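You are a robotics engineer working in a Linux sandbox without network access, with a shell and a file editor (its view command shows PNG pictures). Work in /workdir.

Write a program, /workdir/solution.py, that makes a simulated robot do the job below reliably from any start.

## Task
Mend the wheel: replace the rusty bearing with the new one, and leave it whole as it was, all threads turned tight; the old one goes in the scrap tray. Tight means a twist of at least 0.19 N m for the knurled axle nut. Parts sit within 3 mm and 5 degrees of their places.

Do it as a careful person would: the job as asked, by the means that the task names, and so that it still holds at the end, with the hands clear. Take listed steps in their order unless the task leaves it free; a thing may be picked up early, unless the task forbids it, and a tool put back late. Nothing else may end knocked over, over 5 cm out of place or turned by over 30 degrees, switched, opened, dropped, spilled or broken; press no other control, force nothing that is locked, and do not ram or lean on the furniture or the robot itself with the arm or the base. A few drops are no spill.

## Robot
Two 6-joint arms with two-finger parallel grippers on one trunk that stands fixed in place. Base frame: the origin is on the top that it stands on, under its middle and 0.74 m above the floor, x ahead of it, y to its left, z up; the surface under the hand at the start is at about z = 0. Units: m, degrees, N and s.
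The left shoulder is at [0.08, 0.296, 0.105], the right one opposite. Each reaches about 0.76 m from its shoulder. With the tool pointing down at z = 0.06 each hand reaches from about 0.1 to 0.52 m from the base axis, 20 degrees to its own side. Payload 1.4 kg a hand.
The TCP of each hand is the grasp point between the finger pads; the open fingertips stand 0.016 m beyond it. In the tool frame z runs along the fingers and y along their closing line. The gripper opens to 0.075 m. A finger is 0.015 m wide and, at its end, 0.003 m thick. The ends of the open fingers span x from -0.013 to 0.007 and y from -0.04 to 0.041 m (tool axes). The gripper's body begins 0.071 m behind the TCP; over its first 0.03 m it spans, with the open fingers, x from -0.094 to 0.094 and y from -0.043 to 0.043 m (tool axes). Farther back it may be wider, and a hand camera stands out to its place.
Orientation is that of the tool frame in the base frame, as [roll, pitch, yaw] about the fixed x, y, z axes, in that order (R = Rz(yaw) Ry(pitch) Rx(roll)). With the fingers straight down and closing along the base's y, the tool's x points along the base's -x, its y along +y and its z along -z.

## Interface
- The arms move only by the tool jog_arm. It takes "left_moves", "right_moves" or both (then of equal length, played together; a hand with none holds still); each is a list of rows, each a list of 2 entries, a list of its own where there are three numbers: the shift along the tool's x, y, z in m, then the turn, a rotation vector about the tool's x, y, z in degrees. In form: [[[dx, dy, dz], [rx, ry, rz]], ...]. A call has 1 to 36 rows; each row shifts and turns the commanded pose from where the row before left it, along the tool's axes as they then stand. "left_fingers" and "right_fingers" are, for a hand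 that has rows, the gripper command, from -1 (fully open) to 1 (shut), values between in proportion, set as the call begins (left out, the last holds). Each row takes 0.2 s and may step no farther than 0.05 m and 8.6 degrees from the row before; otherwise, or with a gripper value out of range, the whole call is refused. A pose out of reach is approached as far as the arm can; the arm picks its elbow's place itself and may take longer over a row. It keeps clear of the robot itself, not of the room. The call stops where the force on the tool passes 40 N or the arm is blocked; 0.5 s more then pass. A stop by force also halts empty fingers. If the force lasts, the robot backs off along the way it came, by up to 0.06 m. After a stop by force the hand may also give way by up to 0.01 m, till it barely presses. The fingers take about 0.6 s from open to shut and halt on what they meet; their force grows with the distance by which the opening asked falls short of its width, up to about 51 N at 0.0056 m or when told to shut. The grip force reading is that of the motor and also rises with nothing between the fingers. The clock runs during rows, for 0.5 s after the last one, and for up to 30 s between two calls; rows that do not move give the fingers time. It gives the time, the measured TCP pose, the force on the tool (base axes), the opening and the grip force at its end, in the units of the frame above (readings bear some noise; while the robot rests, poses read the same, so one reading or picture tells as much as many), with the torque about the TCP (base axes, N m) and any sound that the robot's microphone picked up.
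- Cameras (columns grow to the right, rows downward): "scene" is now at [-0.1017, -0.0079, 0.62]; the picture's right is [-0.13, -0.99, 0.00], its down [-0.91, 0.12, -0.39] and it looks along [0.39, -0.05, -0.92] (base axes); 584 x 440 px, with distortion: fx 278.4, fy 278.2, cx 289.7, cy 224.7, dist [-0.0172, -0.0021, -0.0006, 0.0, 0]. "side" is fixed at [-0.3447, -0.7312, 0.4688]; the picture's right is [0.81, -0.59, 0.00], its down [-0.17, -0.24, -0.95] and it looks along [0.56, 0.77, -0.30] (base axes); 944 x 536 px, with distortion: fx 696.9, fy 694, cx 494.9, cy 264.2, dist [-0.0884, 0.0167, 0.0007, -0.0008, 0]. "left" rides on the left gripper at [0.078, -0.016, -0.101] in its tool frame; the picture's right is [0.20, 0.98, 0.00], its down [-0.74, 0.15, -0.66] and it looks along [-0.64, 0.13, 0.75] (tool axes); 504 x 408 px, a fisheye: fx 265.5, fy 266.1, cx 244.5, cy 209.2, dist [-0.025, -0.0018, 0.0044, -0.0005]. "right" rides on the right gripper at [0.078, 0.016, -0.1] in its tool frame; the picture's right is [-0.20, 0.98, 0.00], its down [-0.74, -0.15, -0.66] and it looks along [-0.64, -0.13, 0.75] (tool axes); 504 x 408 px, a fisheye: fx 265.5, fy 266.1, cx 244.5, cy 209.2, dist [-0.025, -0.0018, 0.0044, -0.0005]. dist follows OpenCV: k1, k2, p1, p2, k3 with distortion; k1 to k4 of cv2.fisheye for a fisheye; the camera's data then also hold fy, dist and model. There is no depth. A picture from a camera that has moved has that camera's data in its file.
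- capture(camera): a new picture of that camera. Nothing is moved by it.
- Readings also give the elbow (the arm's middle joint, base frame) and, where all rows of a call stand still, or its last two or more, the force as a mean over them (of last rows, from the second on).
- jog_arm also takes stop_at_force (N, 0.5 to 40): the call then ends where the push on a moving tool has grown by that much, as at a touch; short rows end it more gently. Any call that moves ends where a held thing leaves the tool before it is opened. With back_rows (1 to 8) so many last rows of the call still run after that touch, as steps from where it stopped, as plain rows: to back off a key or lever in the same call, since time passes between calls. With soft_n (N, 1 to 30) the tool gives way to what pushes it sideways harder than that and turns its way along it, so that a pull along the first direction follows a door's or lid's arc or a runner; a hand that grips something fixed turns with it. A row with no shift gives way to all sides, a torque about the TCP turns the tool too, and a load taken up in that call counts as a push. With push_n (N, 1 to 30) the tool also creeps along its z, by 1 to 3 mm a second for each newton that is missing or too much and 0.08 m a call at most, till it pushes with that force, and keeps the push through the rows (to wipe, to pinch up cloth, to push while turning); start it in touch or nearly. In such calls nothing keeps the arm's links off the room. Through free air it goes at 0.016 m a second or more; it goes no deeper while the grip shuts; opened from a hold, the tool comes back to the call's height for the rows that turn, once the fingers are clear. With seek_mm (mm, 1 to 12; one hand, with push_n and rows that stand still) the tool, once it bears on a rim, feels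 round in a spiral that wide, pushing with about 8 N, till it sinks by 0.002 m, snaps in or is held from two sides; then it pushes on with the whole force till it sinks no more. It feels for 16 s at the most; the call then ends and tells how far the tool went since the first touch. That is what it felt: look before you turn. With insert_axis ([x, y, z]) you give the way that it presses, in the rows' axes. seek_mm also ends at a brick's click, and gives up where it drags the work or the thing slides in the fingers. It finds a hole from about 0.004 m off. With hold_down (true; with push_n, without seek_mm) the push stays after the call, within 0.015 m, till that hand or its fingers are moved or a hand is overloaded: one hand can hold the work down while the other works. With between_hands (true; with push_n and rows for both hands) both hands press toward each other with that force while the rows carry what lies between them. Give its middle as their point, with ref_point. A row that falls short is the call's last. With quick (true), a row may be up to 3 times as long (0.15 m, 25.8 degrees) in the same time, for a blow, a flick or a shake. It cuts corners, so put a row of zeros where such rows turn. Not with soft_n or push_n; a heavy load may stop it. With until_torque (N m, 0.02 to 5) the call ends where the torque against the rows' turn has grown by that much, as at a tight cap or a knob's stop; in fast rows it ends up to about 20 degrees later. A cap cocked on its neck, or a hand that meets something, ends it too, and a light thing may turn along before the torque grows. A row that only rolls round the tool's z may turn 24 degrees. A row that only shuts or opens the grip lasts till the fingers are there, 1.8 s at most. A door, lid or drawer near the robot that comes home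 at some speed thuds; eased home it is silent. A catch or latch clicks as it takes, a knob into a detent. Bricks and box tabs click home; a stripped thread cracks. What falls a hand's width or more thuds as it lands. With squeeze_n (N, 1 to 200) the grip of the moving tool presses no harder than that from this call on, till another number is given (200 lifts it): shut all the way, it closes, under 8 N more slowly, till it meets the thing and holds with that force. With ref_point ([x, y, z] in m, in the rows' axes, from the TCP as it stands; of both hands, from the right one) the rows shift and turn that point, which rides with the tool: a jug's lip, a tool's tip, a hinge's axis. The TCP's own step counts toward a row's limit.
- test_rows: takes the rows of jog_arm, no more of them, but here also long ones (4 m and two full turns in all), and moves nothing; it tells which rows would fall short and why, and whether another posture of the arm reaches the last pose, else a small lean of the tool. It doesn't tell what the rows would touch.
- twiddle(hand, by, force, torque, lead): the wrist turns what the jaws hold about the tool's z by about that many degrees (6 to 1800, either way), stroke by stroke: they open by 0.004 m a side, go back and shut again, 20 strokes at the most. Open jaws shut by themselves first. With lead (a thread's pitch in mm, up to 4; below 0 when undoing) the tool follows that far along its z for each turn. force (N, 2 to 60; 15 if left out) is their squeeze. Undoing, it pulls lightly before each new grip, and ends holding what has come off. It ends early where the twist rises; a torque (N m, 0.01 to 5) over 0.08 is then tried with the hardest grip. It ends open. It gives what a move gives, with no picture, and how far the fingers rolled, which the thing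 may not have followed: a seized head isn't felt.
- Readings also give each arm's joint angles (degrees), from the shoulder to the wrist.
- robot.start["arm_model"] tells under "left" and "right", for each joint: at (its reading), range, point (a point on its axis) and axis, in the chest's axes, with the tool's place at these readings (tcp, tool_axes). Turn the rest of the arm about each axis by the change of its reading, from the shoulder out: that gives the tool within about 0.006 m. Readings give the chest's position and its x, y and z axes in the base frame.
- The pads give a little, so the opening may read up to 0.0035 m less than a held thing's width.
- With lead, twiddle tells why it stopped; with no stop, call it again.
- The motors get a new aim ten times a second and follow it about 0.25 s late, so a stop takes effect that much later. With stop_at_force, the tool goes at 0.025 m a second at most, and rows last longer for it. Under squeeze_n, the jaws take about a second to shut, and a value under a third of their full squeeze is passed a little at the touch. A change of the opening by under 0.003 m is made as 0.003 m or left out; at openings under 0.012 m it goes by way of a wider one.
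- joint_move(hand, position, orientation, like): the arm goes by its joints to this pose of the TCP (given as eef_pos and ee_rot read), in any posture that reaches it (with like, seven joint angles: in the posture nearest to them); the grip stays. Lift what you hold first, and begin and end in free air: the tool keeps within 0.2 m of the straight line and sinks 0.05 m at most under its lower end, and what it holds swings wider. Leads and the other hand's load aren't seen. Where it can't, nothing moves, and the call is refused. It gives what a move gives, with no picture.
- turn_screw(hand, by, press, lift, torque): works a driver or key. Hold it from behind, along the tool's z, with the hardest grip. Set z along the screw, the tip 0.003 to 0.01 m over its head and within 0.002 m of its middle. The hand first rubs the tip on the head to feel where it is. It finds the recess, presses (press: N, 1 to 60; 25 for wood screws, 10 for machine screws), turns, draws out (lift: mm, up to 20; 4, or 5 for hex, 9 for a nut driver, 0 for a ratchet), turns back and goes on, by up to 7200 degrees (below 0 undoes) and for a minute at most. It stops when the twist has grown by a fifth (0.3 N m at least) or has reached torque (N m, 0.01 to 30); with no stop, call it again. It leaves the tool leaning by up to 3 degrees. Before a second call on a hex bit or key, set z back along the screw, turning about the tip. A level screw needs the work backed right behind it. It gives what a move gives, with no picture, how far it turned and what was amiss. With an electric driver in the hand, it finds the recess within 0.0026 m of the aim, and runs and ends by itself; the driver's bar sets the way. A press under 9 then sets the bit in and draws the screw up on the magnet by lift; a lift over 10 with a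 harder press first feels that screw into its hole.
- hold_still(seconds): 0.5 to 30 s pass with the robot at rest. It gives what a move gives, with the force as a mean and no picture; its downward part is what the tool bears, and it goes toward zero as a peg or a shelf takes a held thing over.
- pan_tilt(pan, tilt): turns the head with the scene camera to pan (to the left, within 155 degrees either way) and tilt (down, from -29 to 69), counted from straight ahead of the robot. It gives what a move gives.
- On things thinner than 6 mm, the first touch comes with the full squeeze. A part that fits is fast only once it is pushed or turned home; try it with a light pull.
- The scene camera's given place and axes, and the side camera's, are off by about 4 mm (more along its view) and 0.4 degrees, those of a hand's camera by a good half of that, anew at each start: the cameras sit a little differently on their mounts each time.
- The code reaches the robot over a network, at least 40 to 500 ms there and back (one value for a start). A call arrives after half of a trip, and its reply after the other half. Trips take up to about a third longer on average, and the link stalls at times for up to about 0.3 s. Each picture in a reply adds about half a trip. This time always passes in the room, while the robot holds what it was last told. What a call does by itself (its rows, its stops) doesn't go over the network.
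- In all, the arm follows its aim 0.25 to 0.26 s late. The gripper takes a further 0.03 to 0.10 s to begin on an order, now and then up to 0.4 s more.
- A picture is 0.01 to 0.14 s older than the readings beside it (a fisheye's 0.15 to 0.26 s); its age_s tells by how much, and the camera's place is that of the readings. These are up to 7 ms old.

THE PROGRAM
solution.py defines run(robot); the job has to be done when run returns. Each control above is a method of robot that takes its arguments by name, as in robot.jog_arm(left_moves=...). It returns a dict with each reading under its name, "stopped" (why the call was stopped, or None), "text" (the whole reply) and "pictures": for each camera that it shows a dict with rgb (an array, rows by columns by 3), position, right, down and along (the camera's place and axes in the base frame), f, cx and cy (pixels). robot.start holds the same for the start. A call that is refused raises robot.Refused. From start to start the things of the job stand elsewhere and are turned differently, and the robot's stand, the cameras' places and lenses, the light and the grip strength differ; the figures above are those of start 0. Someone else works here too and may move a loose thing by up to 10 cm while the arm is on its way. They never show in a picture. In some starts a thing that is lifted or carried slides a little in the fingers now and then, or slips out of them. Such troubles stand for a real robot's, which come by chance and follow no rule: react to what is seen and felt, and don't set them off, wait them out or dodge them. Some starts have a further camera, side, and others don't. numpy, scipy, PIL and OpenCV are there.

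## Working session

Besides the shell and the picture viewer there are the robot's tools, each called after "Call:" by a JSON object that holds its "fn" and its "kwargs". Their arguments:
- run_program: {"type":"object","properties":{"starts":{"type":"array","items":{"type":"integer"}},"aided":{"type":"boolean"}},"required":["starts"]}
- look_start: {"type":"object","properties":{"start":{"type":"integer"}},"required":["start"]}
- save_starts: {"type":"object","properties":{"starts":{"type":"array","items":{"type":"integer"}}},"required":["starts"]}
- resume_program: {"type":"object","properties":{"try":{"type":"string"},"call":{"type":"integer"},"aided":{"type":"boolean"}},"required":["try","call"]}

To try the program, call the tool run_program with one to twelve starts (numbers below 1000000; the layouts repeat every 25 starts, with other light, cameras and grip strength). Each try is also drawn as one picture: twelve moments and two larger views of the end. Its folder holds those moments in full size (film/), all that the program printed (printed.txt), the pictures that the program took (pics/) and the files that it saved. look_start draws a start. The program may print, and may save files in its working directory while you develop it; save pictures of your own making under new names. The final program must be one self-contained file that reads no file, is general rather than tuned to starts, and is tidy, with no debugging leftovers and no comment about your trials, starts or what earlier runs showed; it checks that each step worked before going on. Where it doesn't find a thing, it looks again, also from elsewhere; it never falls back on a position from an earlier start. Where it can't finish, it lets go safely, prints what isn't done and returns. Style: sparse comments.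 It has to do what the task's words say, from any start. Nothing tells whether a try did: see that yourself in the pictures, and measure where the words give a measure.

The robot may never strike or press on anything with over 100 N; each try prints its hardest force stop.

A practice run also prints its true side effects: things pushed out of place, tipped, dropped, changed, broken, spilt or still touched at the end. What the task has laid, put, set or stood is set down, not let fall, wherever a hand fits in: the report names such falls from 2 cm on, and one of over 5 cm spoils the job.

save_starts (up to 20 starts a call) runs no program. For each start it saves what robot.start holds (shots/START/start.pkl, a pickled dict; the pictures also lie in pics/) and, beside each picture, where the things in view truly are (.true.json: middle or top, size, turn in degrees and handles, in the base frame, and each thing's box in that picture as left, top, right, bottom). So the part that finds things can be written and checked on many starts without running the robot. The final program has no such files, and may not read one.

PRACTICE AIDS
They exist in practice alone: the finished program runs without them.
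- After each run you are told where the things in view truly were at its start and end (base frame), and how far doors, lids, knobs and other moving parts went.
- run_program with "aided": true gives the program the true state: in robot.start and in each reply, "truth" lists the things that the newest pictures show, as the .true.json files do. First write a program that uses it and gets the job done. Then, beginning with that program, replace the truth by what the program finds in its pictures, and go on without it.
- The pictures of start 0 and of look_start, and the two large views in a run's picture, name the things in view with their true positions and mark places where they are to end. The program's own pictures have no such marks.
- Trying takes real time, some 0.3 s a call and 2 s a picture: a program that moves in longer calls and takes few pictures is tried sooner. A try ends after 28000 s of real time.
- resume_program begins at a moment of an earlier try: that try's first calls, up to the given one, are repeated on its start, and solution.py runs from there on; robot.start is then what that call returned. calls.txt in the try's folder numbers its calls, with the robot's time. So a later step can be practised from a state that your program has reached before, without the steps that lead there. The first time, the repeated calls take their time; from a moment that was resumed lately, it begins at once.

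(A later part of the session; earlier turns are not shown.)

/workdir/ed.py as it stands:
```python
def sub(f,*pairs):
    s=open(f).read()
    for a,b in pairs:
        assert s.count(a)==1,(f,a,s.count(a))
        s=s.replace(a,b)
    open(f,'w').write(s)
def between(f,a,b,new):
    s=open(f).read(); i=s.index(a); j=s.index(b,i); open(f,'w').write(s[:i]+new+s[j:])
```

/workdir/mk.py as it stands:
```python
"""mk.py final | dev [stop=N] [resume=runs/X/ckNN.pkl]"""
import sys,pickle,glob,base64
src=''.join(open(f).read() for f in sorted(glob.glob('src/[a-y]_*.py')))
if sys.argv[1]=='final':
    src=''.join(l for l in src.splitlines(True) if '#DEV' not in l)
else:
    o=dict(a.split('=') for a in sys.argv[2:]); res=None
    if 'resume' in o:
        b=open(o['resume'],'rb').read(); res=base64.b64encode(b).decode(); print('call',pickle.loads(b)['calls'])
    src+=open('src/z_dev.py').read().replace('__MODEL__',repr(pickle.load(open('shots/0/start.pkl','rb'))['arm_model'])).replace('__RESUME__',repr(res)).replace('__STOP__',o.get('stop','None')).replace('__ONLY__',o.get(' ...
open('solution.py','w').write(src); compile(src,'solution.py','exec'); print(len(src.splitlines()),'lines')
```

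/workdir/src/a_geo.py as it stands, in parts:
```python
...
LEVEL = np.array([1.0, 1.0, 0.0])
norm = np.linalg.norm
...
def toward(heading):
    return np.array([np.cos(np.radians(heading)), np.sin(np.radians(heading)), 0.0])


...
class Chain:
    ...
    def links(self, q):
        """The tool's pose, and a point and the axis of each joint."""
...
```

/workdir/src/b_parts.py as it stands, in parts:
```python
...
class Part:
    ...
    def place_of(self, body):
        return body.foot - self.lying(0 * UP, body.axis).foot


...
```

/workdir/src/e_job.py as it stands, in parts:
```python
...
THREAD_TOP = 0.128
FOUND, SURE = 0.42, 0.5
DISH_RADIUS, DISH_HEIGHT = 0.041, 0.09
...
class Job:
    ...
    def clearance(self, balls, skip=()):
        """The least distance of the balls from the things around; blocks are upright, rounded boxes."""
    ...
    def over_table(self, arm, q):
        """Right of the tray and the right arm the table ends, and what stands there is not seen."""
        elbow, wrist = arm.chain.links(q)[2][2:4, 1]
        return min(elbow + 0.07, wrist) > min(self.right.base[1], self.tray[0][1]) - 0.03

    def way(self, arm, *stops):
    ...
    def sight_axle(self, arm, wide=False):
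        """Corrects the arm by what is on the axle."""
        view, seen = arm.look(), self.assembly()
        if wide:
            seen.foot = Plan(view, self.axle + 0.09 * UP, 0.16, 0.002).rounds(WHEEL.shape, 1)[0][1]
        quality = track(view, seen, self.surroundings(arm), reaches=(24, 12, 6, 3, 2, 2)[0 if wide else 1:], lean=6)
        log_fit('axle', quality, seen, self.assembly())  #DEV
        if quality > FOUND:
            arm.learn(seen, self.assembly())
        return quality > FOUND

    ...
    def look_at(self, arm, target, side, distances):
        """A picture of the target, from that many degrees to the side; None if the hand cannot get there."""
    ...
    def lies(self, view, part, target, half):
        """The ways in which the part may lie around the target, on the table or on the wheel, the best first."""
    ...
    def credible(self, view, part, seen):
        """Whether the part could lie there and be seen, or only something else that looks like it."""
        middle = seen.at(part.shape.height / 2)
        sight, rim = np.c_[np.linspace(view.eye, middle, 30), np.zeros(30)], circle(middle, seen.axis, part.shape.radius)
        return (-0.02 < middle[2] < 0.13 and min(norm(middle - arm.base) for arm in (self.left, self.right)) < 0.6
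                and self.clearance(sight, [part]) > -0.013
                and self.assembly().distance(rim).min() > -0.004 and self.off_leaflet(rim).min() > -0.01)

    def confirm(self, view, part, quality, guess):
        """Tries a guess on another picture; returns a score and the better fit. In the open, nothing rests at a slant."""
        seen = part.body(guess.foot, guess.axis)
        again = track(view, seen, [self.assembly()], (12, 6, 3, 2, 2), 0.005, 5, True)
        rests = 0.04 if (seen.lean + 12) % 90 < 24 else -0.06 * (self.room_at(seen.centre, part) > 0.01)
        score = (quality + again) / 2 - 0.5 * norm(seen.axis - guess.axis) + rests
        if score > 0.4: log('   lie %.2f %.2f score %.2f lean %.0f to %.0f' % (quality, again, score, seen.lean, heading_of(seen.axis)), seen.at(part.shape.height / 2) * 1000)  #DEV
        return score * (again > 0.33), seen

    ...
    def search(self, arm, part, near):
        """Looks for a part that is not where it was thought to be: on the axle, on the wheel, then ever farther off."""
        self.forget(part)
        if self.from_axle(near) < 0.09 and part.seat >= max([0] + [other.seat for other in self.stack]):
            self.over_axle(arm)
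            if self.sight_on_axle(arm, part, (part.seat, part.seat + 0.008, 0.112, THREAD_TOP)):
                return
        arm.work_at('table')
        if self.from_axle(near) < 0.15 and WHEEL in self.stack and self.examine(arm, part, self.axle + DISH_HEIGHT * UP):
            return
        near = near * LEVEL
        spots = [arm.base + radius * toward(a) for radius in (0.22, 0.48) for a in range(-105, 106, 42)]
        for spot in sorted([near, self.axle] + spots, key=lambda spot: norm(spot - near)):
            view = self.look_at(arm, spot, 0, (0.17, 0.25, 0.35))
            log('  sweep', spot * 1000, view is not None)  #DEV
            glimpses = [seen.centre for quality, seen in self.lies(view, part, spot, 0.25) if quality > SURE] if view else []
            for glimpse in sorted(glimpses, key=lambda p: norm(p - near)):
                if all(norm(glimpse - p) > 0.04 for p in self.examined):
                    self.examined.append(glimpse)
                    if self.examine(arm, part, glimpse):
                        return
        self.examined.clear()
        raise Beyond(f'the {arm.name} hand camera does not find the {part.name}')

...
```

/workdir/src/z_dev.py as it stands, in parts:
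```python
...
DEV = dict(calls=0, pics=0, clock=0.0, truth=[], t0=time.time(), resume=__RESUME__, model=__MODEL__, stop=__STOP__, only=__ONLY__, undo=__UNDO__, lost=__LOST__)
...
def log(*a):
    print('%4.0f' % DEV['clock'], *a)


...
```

View /workdir/m.png

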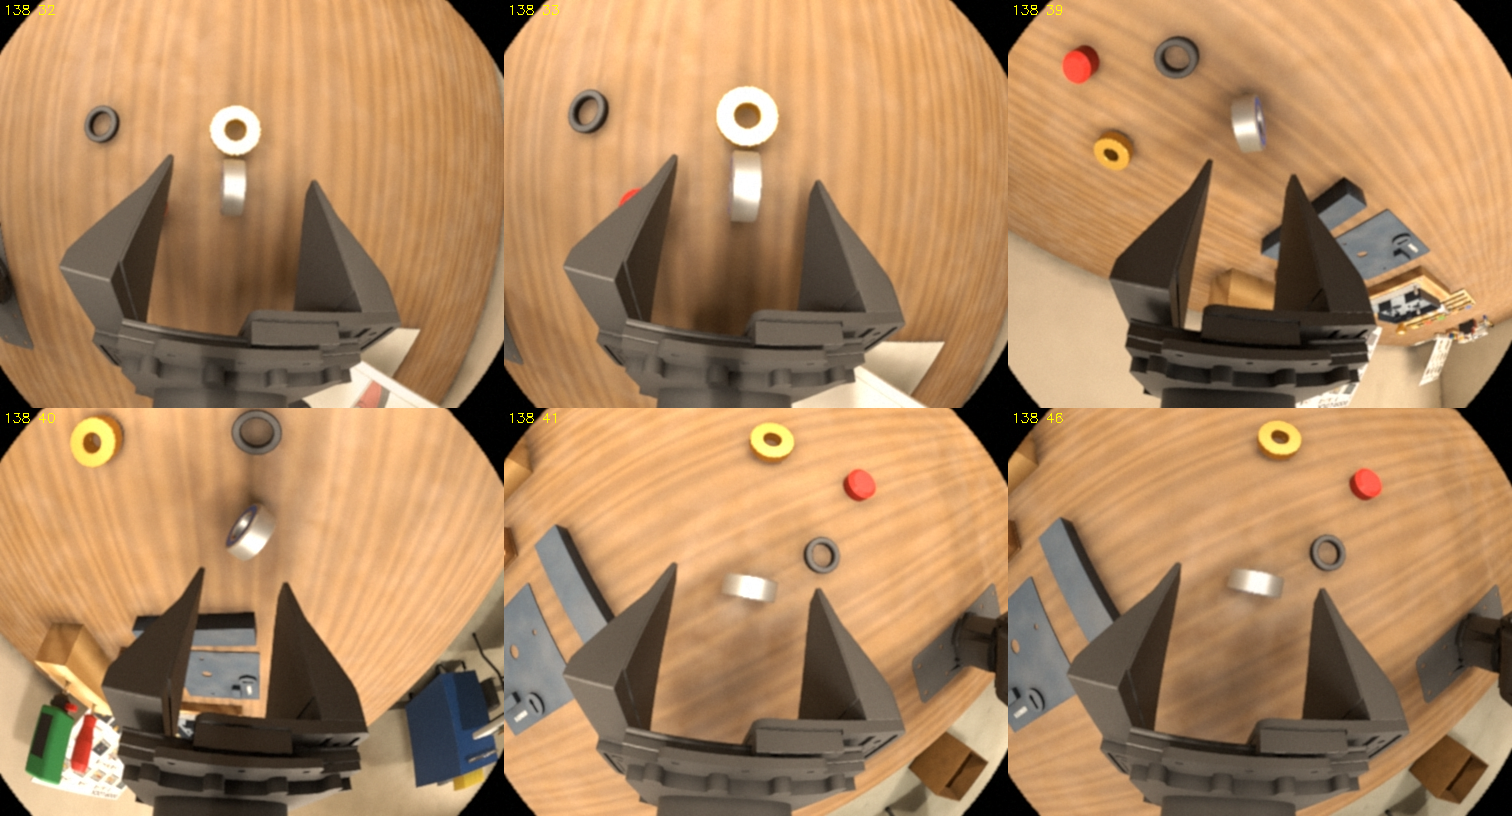

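```bash
cd /workdir; python3 - <<'E'
from ed import sub
sub('src/e_job.py',
 ("FOUND, SURE = 0.42, 0.5","FAINT, FOUND, SURE = 0.31, 0.42, 0.5"),
 ("""        if quality > FOUND:
            self.place[part], self.fallen[part] = part.place_of(seen), seen.axis
        return placed or quality > FOUND""","""        if quality > (FOUND if placed else FAINT):
            self.place[part], self.fallen[part] = part.place_of(seen), seen.axis
        return placed or quality > FAINT"""),
 ("(again > 0.33)","(again > FAINT)"))
E
python3 mk.py dev resume=runs/054_start138/ck15.pkl lost=outer,174,-47 stop=16; cat src/a_geo.py src/d_arm.py
```

```text
call 473
1805 lines
"""Mends the sack truck wheel: strips the axle, swaps the rusty bearing and builds the stack up again."""
from contextlib import suppress
from itertools import permutations

import cv2
import numpy as np
from scipy.spatial.transform import Rotation

UP = np.array([0.0, 0.0, 1.0])
LEVEL = np.array([1.0, 1.0, 0.0])
norm = np.linalg.norm


class Trouble(Exception):
    pass


class Slipped(Trouble):
    pass


class Beyond(Trouble):
    """This hand cannot find or reach the part; the other one may."""


# Geometry

def unit(v):
    return v / norm(v, axis=-1, keepdims=True)


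def ramp(x, lo, hi):
    return np.clip((x - lo) / (hi - lo), 0, 1)


def rotv(v):
    return Rotation.from_rotvec(v).as_matrix()


def logr(R):
    return Rotation.from_matrix(R).as_rotvec()


def toward(heading):
    return np.array([np.cos(np.radians(heading)), np.sin(np.radians(heading)), 0.0])


def heading_of(v):
    return np.degrees(np.arctan2(v[1], v[0]))


def frame(axis):
    x = unit(np.cross([0.0, 1.0, 0.0], axis) if abs(axis[1]) < 0.9 else np.cross(axis, UP))
    return np.column_stack([x, np.cross(axis, x), axis])


def circle(middle, axis, radius, count=12):
    return middle + radius * np.array([toward(360 * i / count) for i in range(count)]) @ frame(axis).T


def tool(yaw, tilt):
    """Fingers down, the camera facing the heading yaw; tilt swings the fingers toward that heading."""
    return Rotation.from_euler('ZY', [yaw, 180 - tilt], degrees=True).as_matrix()


class Chain:
    def __init__(self, model, chest):
        self.used = [i for i, a in enumerate(model['axis']) if norm(a) > 0.5]
        self.at = np.radians(model['at'])[self.used]
        self.low, self.high = np.radians(model['range'])[self.used].T
        self.points = np.array(model['point'])[self.used] + chest
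        self.axes = unit(np.array(model['axis'])[self.used])
        self.skews = [np.cross(np.eye(3), a) for a in self.axes]
        self.tcp = np.array(model['tcp']) + chest
        self.R = Rotation.from_matrix(np.array(model['tool_axes']).T).as_matrix()

    def links(self, q):
        """The tool's pose, and a point and the axis of each joint."""
        R, t, points, axes = np.eye(3), np.zeros(3), [], []
        for p, a, K, d in zip(self.points, self.axes, self.skews, q - self.at):
            points.append(R @ p + t)
            axes.append(R @ a)
            S = np.eye(3) + np.sin(d) * K + (1 - np.cos(d)) * K @ K
            t = t + R @ (p - S @ p)
            R = R @ S
        return R @ self.tcp + t, R @ self.R, np.array(points), np.array(axes)

    def forward(self, q):
        p, R, points, axes = self.links(q)
        return p, R, np.vstack([np.cross(axes, p - points).T, axes.T])

    def guess(self, p, R):
        d = p - 0.15 * R[:, 2] - 0.044 * R[:, 0] - self.points[0]
        heading = np.arctan2(d[1], d[0])
        twist = (np.arctan2(-R[0, 1], R[1, 1]) - heading + np.pi) % (2 * np.pi) - np.pi
        return np.r_[heading * np.sign(self.axes[0, 2]), np.radians([10, 105, 55, 90]), twist * np.sign(self.axes[5, 2])]

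    def inverse(self, p, R, q):
        """Joint angles near q for a pose, whatever the joints' ranges; None if it is beyond the arm."""
        weight = np.array([1, 1, 1, 0.2, 0.2, 0.2])
        for _ in range(30):
            here, axes, J = self.forward(q)
            e = np.r_[p - here, logr(R @ axes.T)] * weight
            if norm(e) < 1e-5:
                return q
            J = J * weight[:, None]
            dq = np.linalg.solve(J.T @ J + 1e-4 * np.eye(6), J.T @ e)
            q = q + dq * min(1, 0.4 / np.abs(dq).max())
        return None

    def slack(self, q):
        return -np.inf if q is None else np.degrees(np.minimum(q - self.low, self.high - q).min())


# The arms

STILL = [[0, 0, 0], [0, 0, 0]]
WIDEST = 0.075
STIFFNESS = np.array([80.0, 80, 80, 40, 10, 10])
LAG = np.array([0, 0, 0, 0.5, 0.5, 0.5])
PAD = np.array([-0.002, 0, 0.01])
# The hand in tool axes, in mm; a finger's y counts from its inner face.
FINGER = np.array([(5, 0, 16), (5, 3, 16), (-4.4, 0, 16), (-4.4, 3, 16), (7, 0, -11), (7, 7, -11), (-28, 0, -11),
                   (-28, 7, -11), (7, 16, -32), (-46, 0, -32), (-46, 16, -32), (7, 25, -54), (-64, 25, -54),
                   (7, 0, -71), (7, 25, -71), (-79, 0, -71), (-79, 25, -71)]) / 1000
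FINGERTIP = np.array([(6.9, 5.4, -6), (4.9, 3, 16), (4.9, 0, 16), (-4.4, 0, 16), (-18.2, 0, 0)]) / 1000
RAIL = np.array([(7, y, z) for y in (-50, 50) for z in (-64, -110)]) / 1000
HAND_BALLS = np.array([(*(34 * toward(a) + [-44, 0, -88]), 18) for a in range(0, 360, 45)]
                      + [(-44, 0, z, 45) for z in (-130, -180, -230)] + [(75, 0, -112, 32), (30, 0, -125, 20)]) / 1000


def pinch(part, tilt, aside=0.0, higher=0.0):
    """The part in tool axes, as a hand with that tilt should hold it."""
    axis = tool(0, tilt).T @ UP
    return part.body(PAD + [0, aside, 0] - (part.grip + higher) * axis, axis)


def tilt_of(hold):
    return np.degrees(np.arctan2(-hold.axis[0], -hold.axis[2]))


def propped(part, hold, tilt):
    """An upright stand-in for the held part, to set it down on its rim with the hand at that tilt."""
    axis, half = tool(0, tilt).T @ UP, part.shape.height / 2
    cos, sin = hold.axis @ axis, norm(np.cross(hold.axis, axis))
    return part.body(hold.at(half) - ((part.shape.a - [0, half]) @ [sin, -cos]).max() * axis, axis)


def stand(hold, foot, R):
    """The tool pose near R that stands what is held upright on foot."""
    R = rotv(np.cross(R @ hold.axis, UP)) @ R
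    return foot - R @ hold.foot, R


def dragged(hold, foot, R):
    """About where the part ends when the finger that stands on it closes."""
    return foot - 0.025 * np.sign(hold.foot[1]) * R[:, 1] * LEVEL


def eased(length, step):
    """Shares of a way, row by row, with a soft start and end."""
    n = int(np.ceil(length / step - 1e-6))
    paces = np.array([0.5] + [1] * (n - 1) + [0.4, 0.1] if n > 1 else [1])
    return np.cumsum(paces) / paces.sum()


def on_finger(points, gap, side):
    return (points + [0, gap / 2, 0]) * [1, side, 1]


class Arm:
    """Poses are true ones: they come from the read joints plus offsets that the hand camera learns, site by site."""

    def __init__(self, robot, name):
        self.robot, self.name = robot, name
        self.chain = Chain(robot.start['arm_model'][name], np.array(robot.start['chest position']))
        self.base = self.chain.points[0] * LEVEL
        self.offset = np.radians([0, 0.5, 0.5, 1.0, 0, 0])
        self.spread = np.diag(np.radians([2.5, 1.2, 1.2, 2.5, 2.0, 2.0]) ** 2)
        self.site, self.sites = 'axle', {}
        self.friction = np.radians([[0.35, 0.7, 0.65, 0.6, 0.55, 0.46], [0.43, 1.0, 1.0, 0.5, 0.64, 0.54]])
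        self.gain, self.camera_shift = 1.0, np.zeros(3)
        self.part = self.hold = None
        self.load, self.width, self.unsure, self.heard = 0.0, 0.0, False, ''
        self.read(robot.start)
        self.aim = self.lead = self.learnt_at = self.q

    def read(self, reply):
        value = {key[len(self.name) + 1:]: np.array(v) for key, v in reply.items() if key.startswith(self.name + '_')}
        self.reading = value['eef_pos'], Rotation.from_euler('xyz', value['ee_rot'], degrees=True).as_matrix()
        self.joints = value['joint angles'].tolist()
        self.q = self.chain.inverse(*self.reading, np.radians(self.joints)[self.chain.used])
        self.gap, self.twist = float(value['finger_gap']), value['moment'][2]
        self.heard += ' '.join(line for line in reply.get('text', '').split('\n') if 'heard' in line)
        self.reply = reply  #DEV

    @property
    def pose(self):
        return self.chain.forward(self.q + self.offset)[:2]

    @property
    def held(self):
        return self.hold.carried(*self.pose)

    def heading(self, p):
        return heading_of(p - self.base)

    def swung(self, q):
        return np.degrees(q[0]) * np.sign(self.chain.axes[0, 2])

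    def perch(self, heading, radius=0.21):
        """Joint positions with the hand high up, at that heading and radius from the arm's base."""
        pose = self.base + [radius, 0, 0.213], tool(0, 14)
        q = self.chain.inverse(*pose, self.chain.guess(*pose))
        return np.r_[np.radians(heading) * np.sign(self.chain.axes[0, 2]), q[1:]]

    def gate(self, heading):
        """A perch on the way to that heading, well away from the trunk."""
        side = np.sign(self.base[1])
        return self.perch(side * max(side * heading, -25), 0.19)

    def solve(self, pose, near=None):
        q = self.chain.inverse(*pose, self.chain.guess(*pose) if near is None else near + self.offset)
        return None if q is None else q - self.offset

    def slack(self, *poses):
        return min(self.chain.slack(self.solve(pose)) for pose in poses)

    def balls(self, q, gap=None):
        """The wrist, the hand and, unless a gap is given, what it holds, as balls (x, y, z, radius)."""
        fingers = np.vstack([on_finger(FINGER, gap or self.gap, side) for side in (-1, 1)])
        balls = [HAND_BALLS, np.c_[fingers, np.full(len(fingers), 0.001)]]
        if self.part and not gap:
            r = self.part.shape.height / 2
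            rim = circle(self.hold.at(r), self.hold.axis, self.part.shape.radius - 0.8 * r)
            balls.append(np.c_[rim, np.full(len(rim), r)])
        balls = np.vstack(balls)
        p, R, points, axes = self.chain.links(q + self.offset)
        motor = points[4] + 0.04 * axes[4] * np.sign(axes[4] @ (points[4] - points[5]))
        return np.vstack([np.c_[p + balls[:, :3] @ R.T, balls[:, 3]], np.c_[[points[3], motor], [0.04, 0.036]]])

    def passes(self, path, then=()):
        """Whether the robot would follow these joint positions without meeting itself."""
        aims = self.aims([*path, *then])[0]
        picks = np.unique(np.linspace(0, len(path) - 1, 36 - len(then)).round().astype(int))
        rows = self.rows([aims[i] for i in picks] + aims[len(path):], np.inf)[0]
        return 'short' not in self.robot.test_rows(**{self.name + '_moves': rows})['text']

    def anchor(self):
        """Makes the commanded pose a known one."""
        p, R = self.reading
        self.aim = self.lead = self.q
        angles = Rotation.from_matrix(R).as_euler('xyz', degrees=True)
        with suppress(self.robot.Refused):
            self.read(self.robot.joint_move(hand=self.name, position=p.tolist(), orientation=angles.tolist(), like=self.joints))

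    def jog(self, rows, opening=None, **options):
        """Returns whether the rows ran out, rather than ending on the torque asked for."""
        if opening is not None:
            options[self.name + '_fingers'] = float(np.clip(1 - 2 * opening / WIDEST, -1, 1))
        reply = self.robot.jog_arm(**{self.name + '_moves': rows}, **options)
        self.read(reply)
        stop, short = reply['stopped'] or '', 'out of reach' in reply['text']
        note(self, reply)  #DEV
        if stop:
            self.aim = self.lead = self.q
        elif short:
            self.anchor()
        if self.part and self.gap < max(self.width - 0.008, 0.005):
            raise Slipped(f'the {self.part.name} slipped out')
        if short or (stop and 'torque grew' not in stop):
            raise Trouble(stop or f'the {self.name} arm fell short')
        return not stop

    def fingers(self, opening):
        self.jog([STILL] * 2, opening)

    def rows(self, aims, scale=1):
        """The rows to these aims and the aim that they end in. The robot rounds rows, so the remainder is carried on."""
        rows, last, aims = [], self.aim, list(aims)
        p0, R0 = self.chain.forward(last)[:2]
        while aims:
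            p, R = self.chain.forward(aims[0])[:2]
            shift, turn = (R0.T @ (p - p0)).round(4), np.degrees(logr(R0.T @ R)).round(1)
            if norm(shift) > 0.049 * scale or norm(turn) > 8.5 * scale:
                aims.insert(0, (last + aims[0]) / 2)
            else:
                rows.append([shift.tolist(), turn.tolist()])
                p0, R0, last = p0 + R0 @ shift, R0 @ rotv(np.radians(turn)), aims.pop(0)
        end = self.chain.inverse(p0, R0, last)
        return rows, last if end is None else end

    def aims(self, path, push=0.0):
        """What to command for these joint positions: the aims lead by the joints' friction, lag and sag."""
        aims, lead, last, way = [], self.lead, self.q, np.zeros(6)
        for q in path:
            step = q - last
            moving = np.abs(step) > np.radians(0.025)
            way = np.where(moving, step + way * (way * step > 0), way)
            last = np.where(moving, q, last)
            lead = np.where(moving, q + np.where(step > 0, self.friction[0], -self.friction[1]), lead)
            sag = self.chain.forward(q)[2][2] * (self.load - push) / STIFFNESS
            aims.append(np.clip(lead + sag + LAG * step, self.chain.low + 0.003, self.chain.high - 0.003))
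        return aims, lead, way

    def drive(self, path, push=0.0, free=0.0, **options):
        """Follows joint positions; a move through free air corrects the friction by the share free of its error."""
        if any(self.chain.slack(q) < -4 for q in path):
            raise Trouble(f'the {self.name} arm cannot reach that far')
        q0 = self.q  #DEV
        aims, self.lead, way = self.aims([*path, path[-1]], push)
        rows, self.aim = self.rows(aims, 3 if options.get('quick') else 1)
        rows.append(STILL)
        finished = all(self.jog(rows[i:i + 36], **options) for i in range(0, len(rows), 36))
        DRIVES.append((self.name, DEV['clock'], q0, path[-1], way, self.aim, self.q, free, self.load, push, self.friction, finished, self.part and self.part.name))  #DEV
        if free:
            short = np.clip(path[-1] - self.q, -0.01, 0.01) * free
            self.friction = np.clip(self.friction + [short * (way > 0), -short * (way < 0)], 0.001, 0.03)
        return finished

    def follow(self, poses, **options):
        path = [self.q]
        for pose in poses:
            path.append(self.solve(pose, path[-1]))
            if path[-1] is None:
                raise Trouble(f'the {self.name} arm cannot reach that far')
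        return self.drive(path[1:], **options)

    def move(self, pose, step=0.015, **options):
        (p0, R0), (p, R) = self.pose, pose
        turn = logr(R0.T @ R)
        shares = eased(max(norm(p - p0) / step, np.degrees(norm(turn)) / 4), 1)
        return self.follow([(p0 + s * (p - p0), R0 @ rotv(s * turn)) for s in shares], **options)

    def settle(self, pose, within, **options):
        """Moves, and again until the hand is that close to the pose."""
        self.move(pose, **options)
        for _ in range(2):
            log('  settle', (self.pose[0] - pose[0]) * 1000, np.degrees(logr(self.pose[1] @ pose[1].T)))  #DEV
            if norm(self.pose[0] - pose[0]) < within:
                break
            self.move(pose, free=0.6)

    def rise(self, height, **options):
        """Goes straight up, as far toward that height of the TCP as the arm reaches."""
        p, R = self.pose
        for z in np.arange(height, p[2], -0.01):
            if self.chain.slack(self.solve((p * LEVEL + z * UP, R), self.q)) > 1:
                return self.move((p * LEVEL + z * UP, R), **options)

    def let_go(self, opening):
        self.part = self.hold = None
        self.load, self.lead = 0.0, self.q
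        rows, self.aim = self.rows([self.q])
        self.jog(rows)
        self.fingers(opening)

    def hand_view(self, pic):
        """The picture with its camera in tool axes."""
        view, (p, R) = View(pic, self.gain), self.reading
        view.carry(self.camera_shift - R.T @ p, R.T)
        return view

    def glance(self):
        return self.hand_view(self.robot.capture(camera=self.name)['pictures'][self.name])

    def look(self):
        view = self.glance()
        for side in (-1, 1):
            finger = on_finger(FINGER, self.gap, side)
            view.hide(finger[:8])
            view.hide(finger[4:])
        view.hide(RAIL)
        view.carry(*self.pose)
        return view

    def check_camera(self, views):
        """Learns from the open grey fingers where the camera really sits, and its colour cast."""
        view, steps = views[-1], np.arange(-13, 13.1, 0.25)
        shifts = np.stack(np.meshgrid(steps, steps), -1).reshape(-1, 2)
        glow = np.mean([np.log(np.maximum(v.rgb[..., 0] - 0.5 * v.rgb[..., 2], 0) + 15) for v in views], axis=0)
        found, slopes, backs = [], [], []
        for side in (-1, 1):
            corners, counts = on_finger(FINGERTIP, self.gap, side), (14, 3, 4, 12)
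            T = np.repeat(np.diff(corners, axis=0), counts, axis=0)
            P = np.repeat(corners[:-1], counts, axis=0) + T * np.concatenate([(np.arange(n) + 0.5) / n for n in counts])[:, None]
            uv = view.project(P)
            n = unit(view.project(P + 0.01 * T) - uv)[:, ::-1] * [-side, side]
            outside, inside = (view.sample(uv + shifts[:, None] + s * n, glow) for s in (1, -1))
            found.append(shifts[np.clip(outside - inside, -0.3, 0.5).mean(1).argmax()])
            tip = on_finger(np.array([0.004, 0.001, 0.01]), self.gap, side)
            slopes.append((view.project(tip + 1e-5 * np.eye(3)) - view.project(tip)).T / 1e-5)
            backs += [on_finger(np.array([0.007, y, z]), self.gap, side) for y in (0.008, 0.014) for z in (-0.04, -0.05, -0.06)]
        J, found = np.vstack(slopes), np.concatenate(found)
        shift = np.linalg.lstsq(J, found, rcond=None)[0]
        log(self.name, 'camera', shift * 1000, 'res %.2f' % np.abs(J @ shift - found).max())  #DEV
        if np.abs(J @ shift - found).max() < 1.5:
            self.camera_shift = -shift
        greys = [v.sample(view.project(np.array([backs])))[0] for v in views]
        self.gain = balance(np.median(np.vstack(greys), axis=0), 0.0)

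    def work_at(self, site):
        if site != self.site:
            self.sites[self.site] = self.offset, self.spread, self.learnt_at
            self.offset, self.spread, self.learnt_at = self.sites.get(site, self.sites[self.site])
            self.site = site

    def learn(self, seen, known, play=0.0002):
        """Shifts the offsets so that what was seen lies where it is known to be, within play; returns it in that place."""
        gone = np.degrees(np.abs(self.q - self.learnt_at))
        spread = self.spread + np.diag(np.radians(0.05 + 0.1 * np.tanh(gone) + 0.008 * gone.max()) ** 2)
        noise = seen.spread + np.diag(np.square([play, play, 0.0002, 0.003, 0.003]))
        seen, start = seen.within(*self.pose), self.offset
        for _ in range(3):
            p, R, J = self.chain.forward(self.q + self.offset)
            body = seen.carried(p, R)
            H = np.vstack([J[:3] + np.cross(J[3:].T, body.centre - p).T, np.cross(J[3:].T, body.axis).T[:2]])
            miss = np.r_[known.centre - body.centre, (known.axis - body.axis)[:2]]
            K = spread @ H.T @ np.linalg.inv(H @ spread @ H.T + noise)
            self.offset = start + K @ (miss + H @ (self.offset - start))
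        self.spread, self.learnt_at = (np.eye(6) - K @ H) @ spread, self.q
        return seen.carried(*self.pose)
```

Call:
{"fn": "resume_program", "kwargs": {"try": "runs/054_start138", "call": 495, "aided": true}}

```text
start 138: the program ran to its end; ended at 1023 s after 134 calls; force stops 0; side effects: none; picture: runs/058_start138/film.png
truly, at the start (base frame, m): bearing middle [0.028, -0.146, 0.008], turned -109.0 degrees; sack truck wheel middle [0.165, -0.05, 0.071], turned -90.0 degrees; bearing middle [0.165, -0.05, 0.1], turned -90.0 degrees; spacer collar middle [0.165, -0.05, 0.113], turned -90.0 degrees; knurled axle nut middle [0.165, -0.05, 0.127], turned -90.0 degrees; hub cap middle [0.165, -0.05, 0.144], turned -90.0 degrees; scrap tray inside top [0.26, -0.32, 0.004], turned -90.0 degrees; scrap tray middle [0.26, -0.32, 0.018], turned -90.0 degrees; leaflet middle [0.436, 0.033, 0.133], turned -109.0 degrees; deadbolt middle [0.665, -0.11, 0.01], turned -11.0 degrees; bolt keep middle [0.315, 0.65, 0.012], turned -86.0 degrees; way bar (green end pushed in: it drives in; red: o middle [0.514, 0.713, 0.108], slid to 0.005 (shut -0.005, open 0.005); electric cross screwdriver middle [0.519, 0.713, 0.159], turned -90.0 degrees; electric cross screwdriver shaft middle [0.52, 0.713, 0.055], turned to -0.0 degrees (shut 0.0, open 360.0); door key middle [0.429, 0.735, 0.042], turned -90.0 degrees
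truly, at the end (base frame, m): sack truck wheel middle [0.164, -0.05, 0.071], turned -89.0 degrees; bearing middle [0.349, 0.39, 0.02], turned -95.0 degrees; spacer collar middle [0.24, 0.448, 0.005], turned 25.0 degrees; knurled axle nut middle [0.353, 0.434, 0.008], turned 10.0 degrees; hub cap middle [0.282, 0.376, 0.009], turned 5.0 degrees; rusty bearing middle [0.257, -0.322, 0.012], turned -32.0 degrees; scrap tray inside top [0.26, -0.32, 0.004], turned -90.0 degrees; scrap tray middle [0.26, -0.32, 0.018], turned -90.0 degrees; leaflet middle [0.436, 0.033, 0.133], turned -109.0 degrees
truly, parts that move: way bar (green end pushed in: it drives in; red: o slides from -5 (shut) to 5 (open) mm: 5 at the start, 5 to 5 on the way, 5 at the end; electric cross screwdriver shaft turns from 0 (shut) to 360 (open) degrees: -0 at the start, -0 to -0 on the way, -0 at the end
outer bearing: the left hand camera does not find the outer bearing
Stopped: the left arm finds no clear way. Not done: fitting the outer bearing, fitting the collar, f
the left arm finds no clear way
```

```bash
cd /workdir; cut -c1-150 runs/058_start138/log.txt | grep -v "  try\| lie " | head -150
```

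```text
   0 === step 15 outer call 473 real 2
 872 route left [160.6 -45.4 181. ] vias 0 room 27
 874   fit base q=1.00 [ 0.   0.4 -0.4] [ 0.2 -0. ] pic 1
 874   on axle outer bearing q=0.07 [-2.4  0.  91.1] seat 92.0 lean 0.1
 874   fit base q=1.00 [ 0.   0.4 -0.4] [ 0.1 -0. ] pic 1
 874   on axle outer bearing q=0.05 [ -1.3  -2.2 100.7] seat 92.0 lean 0.1
 874   fit base q=1.00 [ 0.1  0.5 -0.4] [0.2 0. ] pic 1
 874   on axle outer bearing q=0.04 [ -3.9   0.9 109.8] seat 92.0 lean 0.1
 874   fit base q=1.00 [ 0.1  0.5 -0.5] [0.2 0.1] pic 1
 874   on axle outer bearing q=0.02 [ -0.2   0.1 127.7] seat 92.0 lean 0.2
 874   examine [162. -50.  90.] TRUE [349 390  12] t90 y-95
 874 route left [164.6 -32.8 188.5] vias 0 room 24
 879   fit axle q=0.85 [-4.6  1.  -0.5] [1.4 0.4] pic 3
 879    look -25 ['0.51', '0.44'] pic 4
 879 route left [150.6 -36.9 188.5] vias 0 room 34
 890   fit axle q=0.85 [ 0.2 -0.3  0.4] [-0.3  0.4] pic 5
 890    look 25 ['0.58', '0.57'] pic 6
 890 route left [147.5  33.8 147.2] vias 0 room 33
 901   fit axle q=0.83 [ 0.9 -1.   1. ] [0.2 0.2] pic 7
 901   sweep [174. -47.   0.] True
 901   examine [ 420.4 -288.4   15.5] TRUE [349 390  12] t90 y-95
 901 route left [ 255.3 -179.1  213.5] vias 0 room 18
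 901 route left [ 255.3 -179.1  213.5] vias 1 room 42
 913    look 25 [] pic 10
 913 route left [153.7 -21.7 167.4] vias 0 room 16
 913 route left [153.7 -21.7 167.4] vias 1 room 25
 919   fit axle q=0.84 [-0.4  1.  -0.8] [ 0.2 -0.3] pic 11
 919   sweep [162. -50.   0.] True
 919   examine [-57.4 -90.3  19.7] TRUE [349 390  12] t90 y-95
 919 route left [ 35.8  14.1 262.1] vias 0 room 22
 928    look -25 ['0.64', '0.53'] pic 14
 928 route left [-85.8 105.6 217.6] vias 0 room -7
 928 route left [-85.8 105.6 217.6] vias 1 room -8
 928 route left [-85.8 105.6 217.6] vias 1 room 27
 939    look 25 ['0.53', '0.52'] pic 15
 939 route left [-136.7  -31.1  118.6] vias 0 room 27
 939 route left [-136.7  -31.1  118.6] vias 1 room 14
 939 route left [-136.7  -31.1  118.6] vias 1 room 16
 939 route left [-136.7  -31.1  118.6] vias 1 room 19
 939 route left [-136.7  -31.1  118.6] vias 1 room 25
 939 route left [-136.7  -31.1  118.6] vias 1 room 23
 939 route left [-136.7  -31.1  118.6] vias 1 room 30
 955    look 70 ['0.53', '0.51'] pic 16
 955 route left [221.2 -16.2 216.5] vias 0 room -36
 955 route left [221.2 -16.2 216.5] vias 1 room -51
 955 route left [221.2 -16.2 216.5] vias 1 room -40
 955 route left [221.2 -16.2 216.5] vias 1 room -59
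 955 route left [221.2 -16.2 216.5] vias 1 room -26
 955 route left [221.2 -16.2 216.5] vias 1 room 1
 955 route left [221.2 -16.2 216.5] vias 1 room -43
 955 route left [221.2 -16.2 216.5] vias 1 room -53
 955 route left [221.2 -16.2 216.5] vias 1 room -63
 955 route left [221.2 -16.2 216.5] vias 1 room -45
 955 route left [221.2 -16.2 216.5] vias 2 room -8
 955 route left [221.2 -16.2 216.5] vias 2 room 9
 955 route left [221.2 -16.2 216.5] vias 2 room -53
 955 route left [221.2 -16.2 216.5] vias 1 room -45
 955 route left [221.2 -16.2 216.5] vias 1 room -45
 955 route left [221.2 -16.2 216.5] vias 2 room 9
 955 route left [197.7  29.9 176.8] vias 0 room -55
 955 route left [197.7  29.9 176.8] vias 1 room -51
 955 route left [197.7  29.9 176.8] vias 1 room -40
 955 route left [197.7  29.9 176.8] vias 1 room -58
 955 route left [197.7  29.9 176.8] vias 1 room -8
 955 route left [197.7  29.9 176.8] vias 1 room 9
 955 route left [197.7  29.9 176.8] vias 1 room -44
 955 route left [197.7  29.9 176.8] vias 1 room -52
 955 route left [197.7  29.9 176.8] vias 1 room -63
 955 route left [197.7  29.9 176.8] vias 1 room -45
 955 route left [197.7  29.9 176.8] vias 2 room -8
 955 route left [197.7  29.9 176.8] vias 2 room 9
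 955 route left [197.7  29.9 176.8] vias 2 room -53
 955 route left [197.7  29.9 176.8] vias 1 room -45
 955 route left [197.7  29.9 176.8] vias 1 room -45
 955 route left [197.7  29.9 176.8] vias 2 room 9
 955 route left [165.6  92.9 247.5] vias 0 room -58
 955 route left [165.6  92.9 247.5] vias 1 room -51
 955 route left [165.6  92.9 247.5] vias 1 room -40
 955 route left [165.6  92.9 247.5] vias 1 room -59
 955 route left [165.6  92.9 247.5] vias 1 room 4
 955 route left [165.6  92.9 247.5] vias 1 room 9
 955 route left [165.6  92.9 247.5] vias 1 room -29
 955 route left [165.6  92.9 247.5] vias 1 room -53
 955 route left [165.6  92.9 247.5] vias 1 room -62
 955 route left [165.6  92.9 247.5] vias 1 room -44
 955 route left [165.6  92.9 247.5] vias 2 room -8
 955 route left [165.6  92.9 247.5] vias 2 room 9
 955 route left [165.6  92.9 247.5] vias 2 room -47
 955 route left [165.6  92.9 247.5] vias 1 room -45
 955 route left [165.6  92.9 247.5] vias 1 room -45
 955 route left [165.6  92.9 247.5] vias 2 room 9
 955   sweep [ 277.9 -127.6    0. ] False
 955 route left [146.5 130.4 167.4] vias 0 room -59
 955 route left [146.5 130.4 167.4] vias 1 room -51
 955 route left [146.5 130.4 167.4] vias 1 room -40
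 955 route left [146.5 130.4 167.4] vias 1 room -59
 955 route left [146.5 130.4 167.4] vias 1 room -8
 955 route left [146.5 130.4 167.4] vias 1 room 9
 955 route left [146.5 130.4 167.4] vias 1 room -43
 955 route left [146.5 130.4 167.4] vias 1 room -52
 955 route left [146.5 130.4 167.4] vias 1 room -62
 955 route left [146.5 130.4 167.4] vias 1 room -46
 955 route left [146.5 130.4 167.4] vias 2 room -8
 955 route left [146.5 130.4 167.4] vias 2 room 9
 955 route left [146.5 130.4 167.4] vias 2 room -51
 955 route left [146.5 130.4 167.4] vias 1 room -45
 955 route left [146.5 130.4 167.4] vias 1 room -45
 955 route left [146.5 130.4 167.4] vias 2 room 9
 955   sweep [159.9 104.1   0. ] False
 955   sweep [ 3.1 87.6  0. ] False
 955 route left [ -0.2  75.5 247.5] vias 0 room -52
 955 route left [ -0.2  75.5 247.5] vias 1 room -26
 955 route left [ -0.2  75.5 247.5] vias 1 room -13
 955 route left [ -0.2  75.5 247.5] vias 1 room -50
 955 route left [ -0.2  75.5 247.5] vias 1 room 4
 955 route left [ -0.2  75.5 247.5] vias 1 room 9
 955 route left [ -0.2  75.5 247.5] vias 1 room -2
 955 route left [ -0.2  75.5 247.5] vias 1 room -39
 955 route left [ -0.2  75.5 247.5] vias 1 room -47
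 955 route left [ -0.2  75.5 247.5] vias 1 room -56
 955 route left [ -0.2  75.5 247.5] vias 2 room -8
 955 route left [ -0.2  75.5 247.5] vias 2 room 9
 955 route left [ -0.2  75.5 247.5] vias 2 room -48
 955 route left [ -0.2  75.5 247.5] vias 1 room -46
 955 route left [ -0.2  75.5 247.5] vias 1 room -46
 955 route left [ -0.2  75.5 247.5] vias 2 room 9
 955   sweep [ -64.2 -163.5    0. ] False
 955 route left [237.8 231.8 167.4] vias 0 room -40
 955 route left [237.8 231.8 167.4] vias 1 room -60
 955 route left [237.8 231.8 167.4] vias 1 room -55
 955 route left [237.8 231.8 167.4] vias 1 room -57
 955 route left [237.8 231.8 167.4] vias 1 room -8
 955 route left [237.8 231.8 167.4] vias 1 room 9
 955 route left [237.8 231.8 167.4] vias 1 room -49
 955 route left [237.8 231.8 167.4] vias 1 room -39
 955 route left [237.8 231.8 167.4] vias 1 room -46
 955 route left [237.8 231.8 167.4] vias 1 room -37
 955 route left [237.8 231.8 167.4] vias 2 room -8
 955 route left [237.8 231.8 167.4] vias 2 room 9
 955 route left [237.8 231.8 167.4] vias 2 room -47
 955 route left [237.8 231.8 167.4] vias 1 room -45
 955 route left [237.8 231.8 167.4] vias 1 room -43
 955 route left [237.8 231.8 167.4] vias 2 room 9
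 955   sweep [265.4 221.3   0. ] False
 955 route left [391.4 172.9 216.5] vias 0 room -32
 955 route left [391.4 172.9 216.5] vias 1 room -60
 955 route left [391.4 172.9 216.5] vias 1 room -55
 955 route left [391.4 172.9 216.5] vias 1 room -57
 955 route left [391.4 172.9 216.5] vias 1 room -21
 955 route left [391.4 172.9 216.5] vias 1 room 9
```

View /workdir/runs/058_start138/film.png

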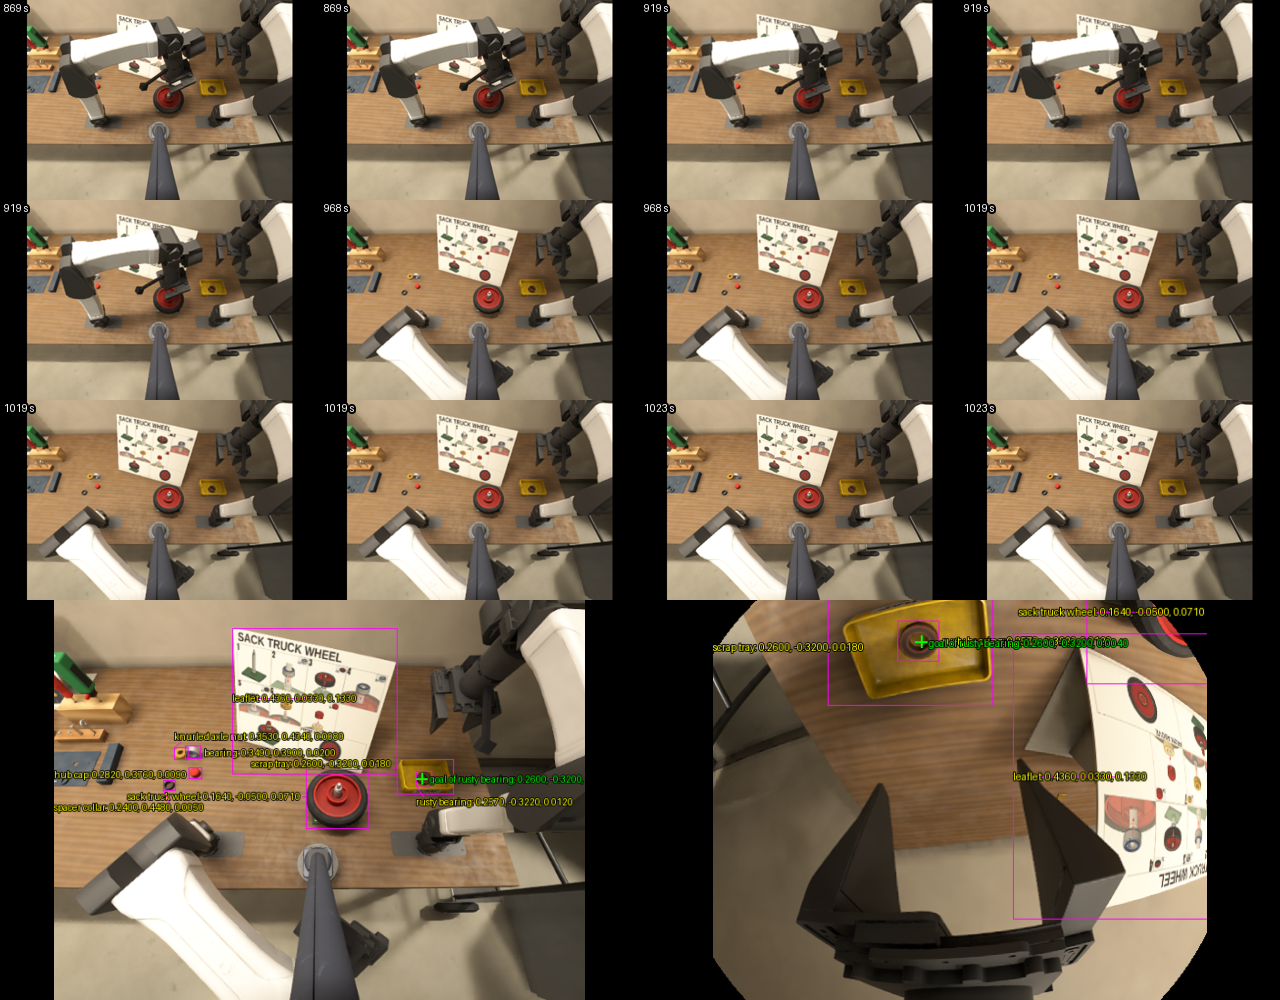

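```bash
cd /workdir; python3 - <<'E'
from ed import sub
sub('src/e_job.py',
 ('''        """Right of the tray and the right arm the table ends, and what stands there is not seen."""
        elbow, wrist = arm.chain.links(q)[2][2:4, 1]
        return min(elbow + 0.07, wrist) > min(self.right.base[1], self.tray[0][1]) - 0.03
''','''        """Behind the trunk, and right of the tray and the right arm, the table ends; what stands there is not seen."""
        elbow, wrist = arm.chain.links(q)[2][2:4]
        edge = min(self.right.base[1], self.tray[0][1]) - 0.03
        return min(elbow[1] + 0.07, wrist[1]) > edge and (wrist[0] > 0.02 or abs(wrist[1]) > 0.25)
'''),
 ('''        return (-0.02 < middle[2] < 0.13 and min(norm(middle - arm.base) for arm in (self.left, self.right)) < 0.6
                and self.clearance(sight, [part]) > -0.013
''','''        return (-0.02 < middle[2] < 0.13 and min(norm(middle - arm.base) for arm in (self.left, self.right)) < 0.6
                and middle[0] > -0.08 and self.clearance(sight, [part]) > -0.013
'''),
 ('''        near = near * LEVEL
        spots = [arm.base + radius * toward(a) for radius in (0.22, 0.48) for a in range(-105, 106, 42)]
        for spot in sorted([near, self.axle] + spots, key=lambda spot: norm(spot - near)):
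            view = self.look_at(arm, spot, 0, (0.17, 0.25, 0.35))
            log('  sweep', spot * 1000, view is not None)  #DEV
            glimpses = [seen.centre for quality, seen in self.lies(view, part, spot, 0.25) if quality > SURE] if view else []
            for glimpse in sorted(glimpses, key=lambda p: norm(p - near)):
                if all(norm(glimpse - p) > 0.04 for p in self.examined):
                    self.examined.append(glimpse)
''','''        near, glimpses = near * LEVEL, []
        spots = [arm.base + radius * toward(a) for radius in (0.22, 0.48) for a in range(-105, 106, 42)]
        spots = sorted([near, self.axle] + spots, key=lambda spot: norm(spot - near))
        for spot in spots:
            view = self.look_at(arm, spot, 0, (0.17, 0.25, 0.35))
            log('  sweep', spot * 1000, view is not None)  #DEV
            glimpses += [(quality - 0.5 * np.clip(norm(seen.centre - near) - 0.08, 0, 0.26), seen.centre)
                         for quality, seen in (self.lies(view, part, spot, 0.25) if view else []) if quality > SURE]
            for promise, glimpse in sorted(glimpses, key=lambda option: -option[0]):
                if (promise > SURE or spot is spots[-1]) and all(norm(glimpse - p) > 0.04 for p in self.examined):
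                    log('  promise %.2f' % promise)  #DEV
                    self.examined.append(glimpse)
'''))
E
python3 mk.py dev resume=runs/054_start138/ck15.pkl lost=outer,174,-47 stop=16
```

```text
call 473
1809 lines
```

Call:
{"fn": "resume_program", "kwargs": {"try": "runs/054_start138", "call": 495, "aided": true}}

```text
start 138: the program ran to its end; ended at 1218 s after 159 calls; force stops 0; side effects: none; picture: runs/059_start138/film.png
truly, at the start (base frame, m): bearing middle [0.028, -0.146, 0.008], turned -109.0 degrees; sack truck wheel middle [0.165, -0.05, 0.071], turned -90.0 degrees; bearing middle [0.165, -0.05, 0.1], turned -90.0 degrees; spacer collar middle [0.165, -0.05, 0.113], turned -90.0 degrees; knurled axle nut middle [0.165, -0.05, 0.127], turned -90.0 degrees; hub cap middle [0.165, -0.05, 0.144], turned -90.0 degrees; scrap tray inside top [0.26, -0.32, 0.004], turned -90.0 degrees; scrap tray middle [0.26, -0.32, 0.018], turned -90.0 degrees; leaflet middle [0.436, 0.033, 0.133], turned -109.0 degrees; deadbolt middle [0.665, -0.11, 0.01], turned -11.0 degrees; bolt keep middle [0.315, 0.65, 0.012], turned -86.0 degrees; way bar (green end pushed in: it drives in; red: o middle [0.514, 0.713, 0.108], slid to 0.005 (shut -0.005, open 0.005); electric cross screwdriver middle [0.519, 0.713, 0.159], turned -90.0 degrees; electric cross screwdriver shaft middle [0.52, 0.713, 0.055], turned to -0.0 degrees (shut 0.0, open 360.0); door key middle [0.429, 0.735, 0.042], turned -90.0 degrees
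truly, at the end (base frame, m): sack truck wheel middle [0.164, -0.05, 0.071], turned -89.0 degrees; bearing middle [0.165, -0.05, 0.1], turned -122.0 degrees; spacer collar middle [0.24, 0.448, 0.005], turned 25.0 degrees; knurled axle nut middle [0.353, 0.434, 0.008], turned 10.0 degrees; hub cap middle [0.282, 0.376, 0.009], turned 5.0 degrees; rusty bearing middle [0.257, -0.322, 0.012], turned -32.0 degrees; scrap tray inside top [0.26, -0.32, 0.004], turned -90.0 degrees; scrap tray middle [0.26, -0.32, 0.018], turned -90.0 degrees; leaflet middle [0.436, 0.033, 0.133], turned -109.0 degrees
truly, parts that move: way bar (green end pushed in: it drives in; red: o slides from -5 (shut) to 5 (open) mm: 5 at the start, 5 to 5 on the way, 5 at the end; electric cross screwdriver shaft turns from 0 (shut) to 360 (open) degrees: -0 at the start, -0 to -0 on the way, -0 at the end
The wheel is mended.
```

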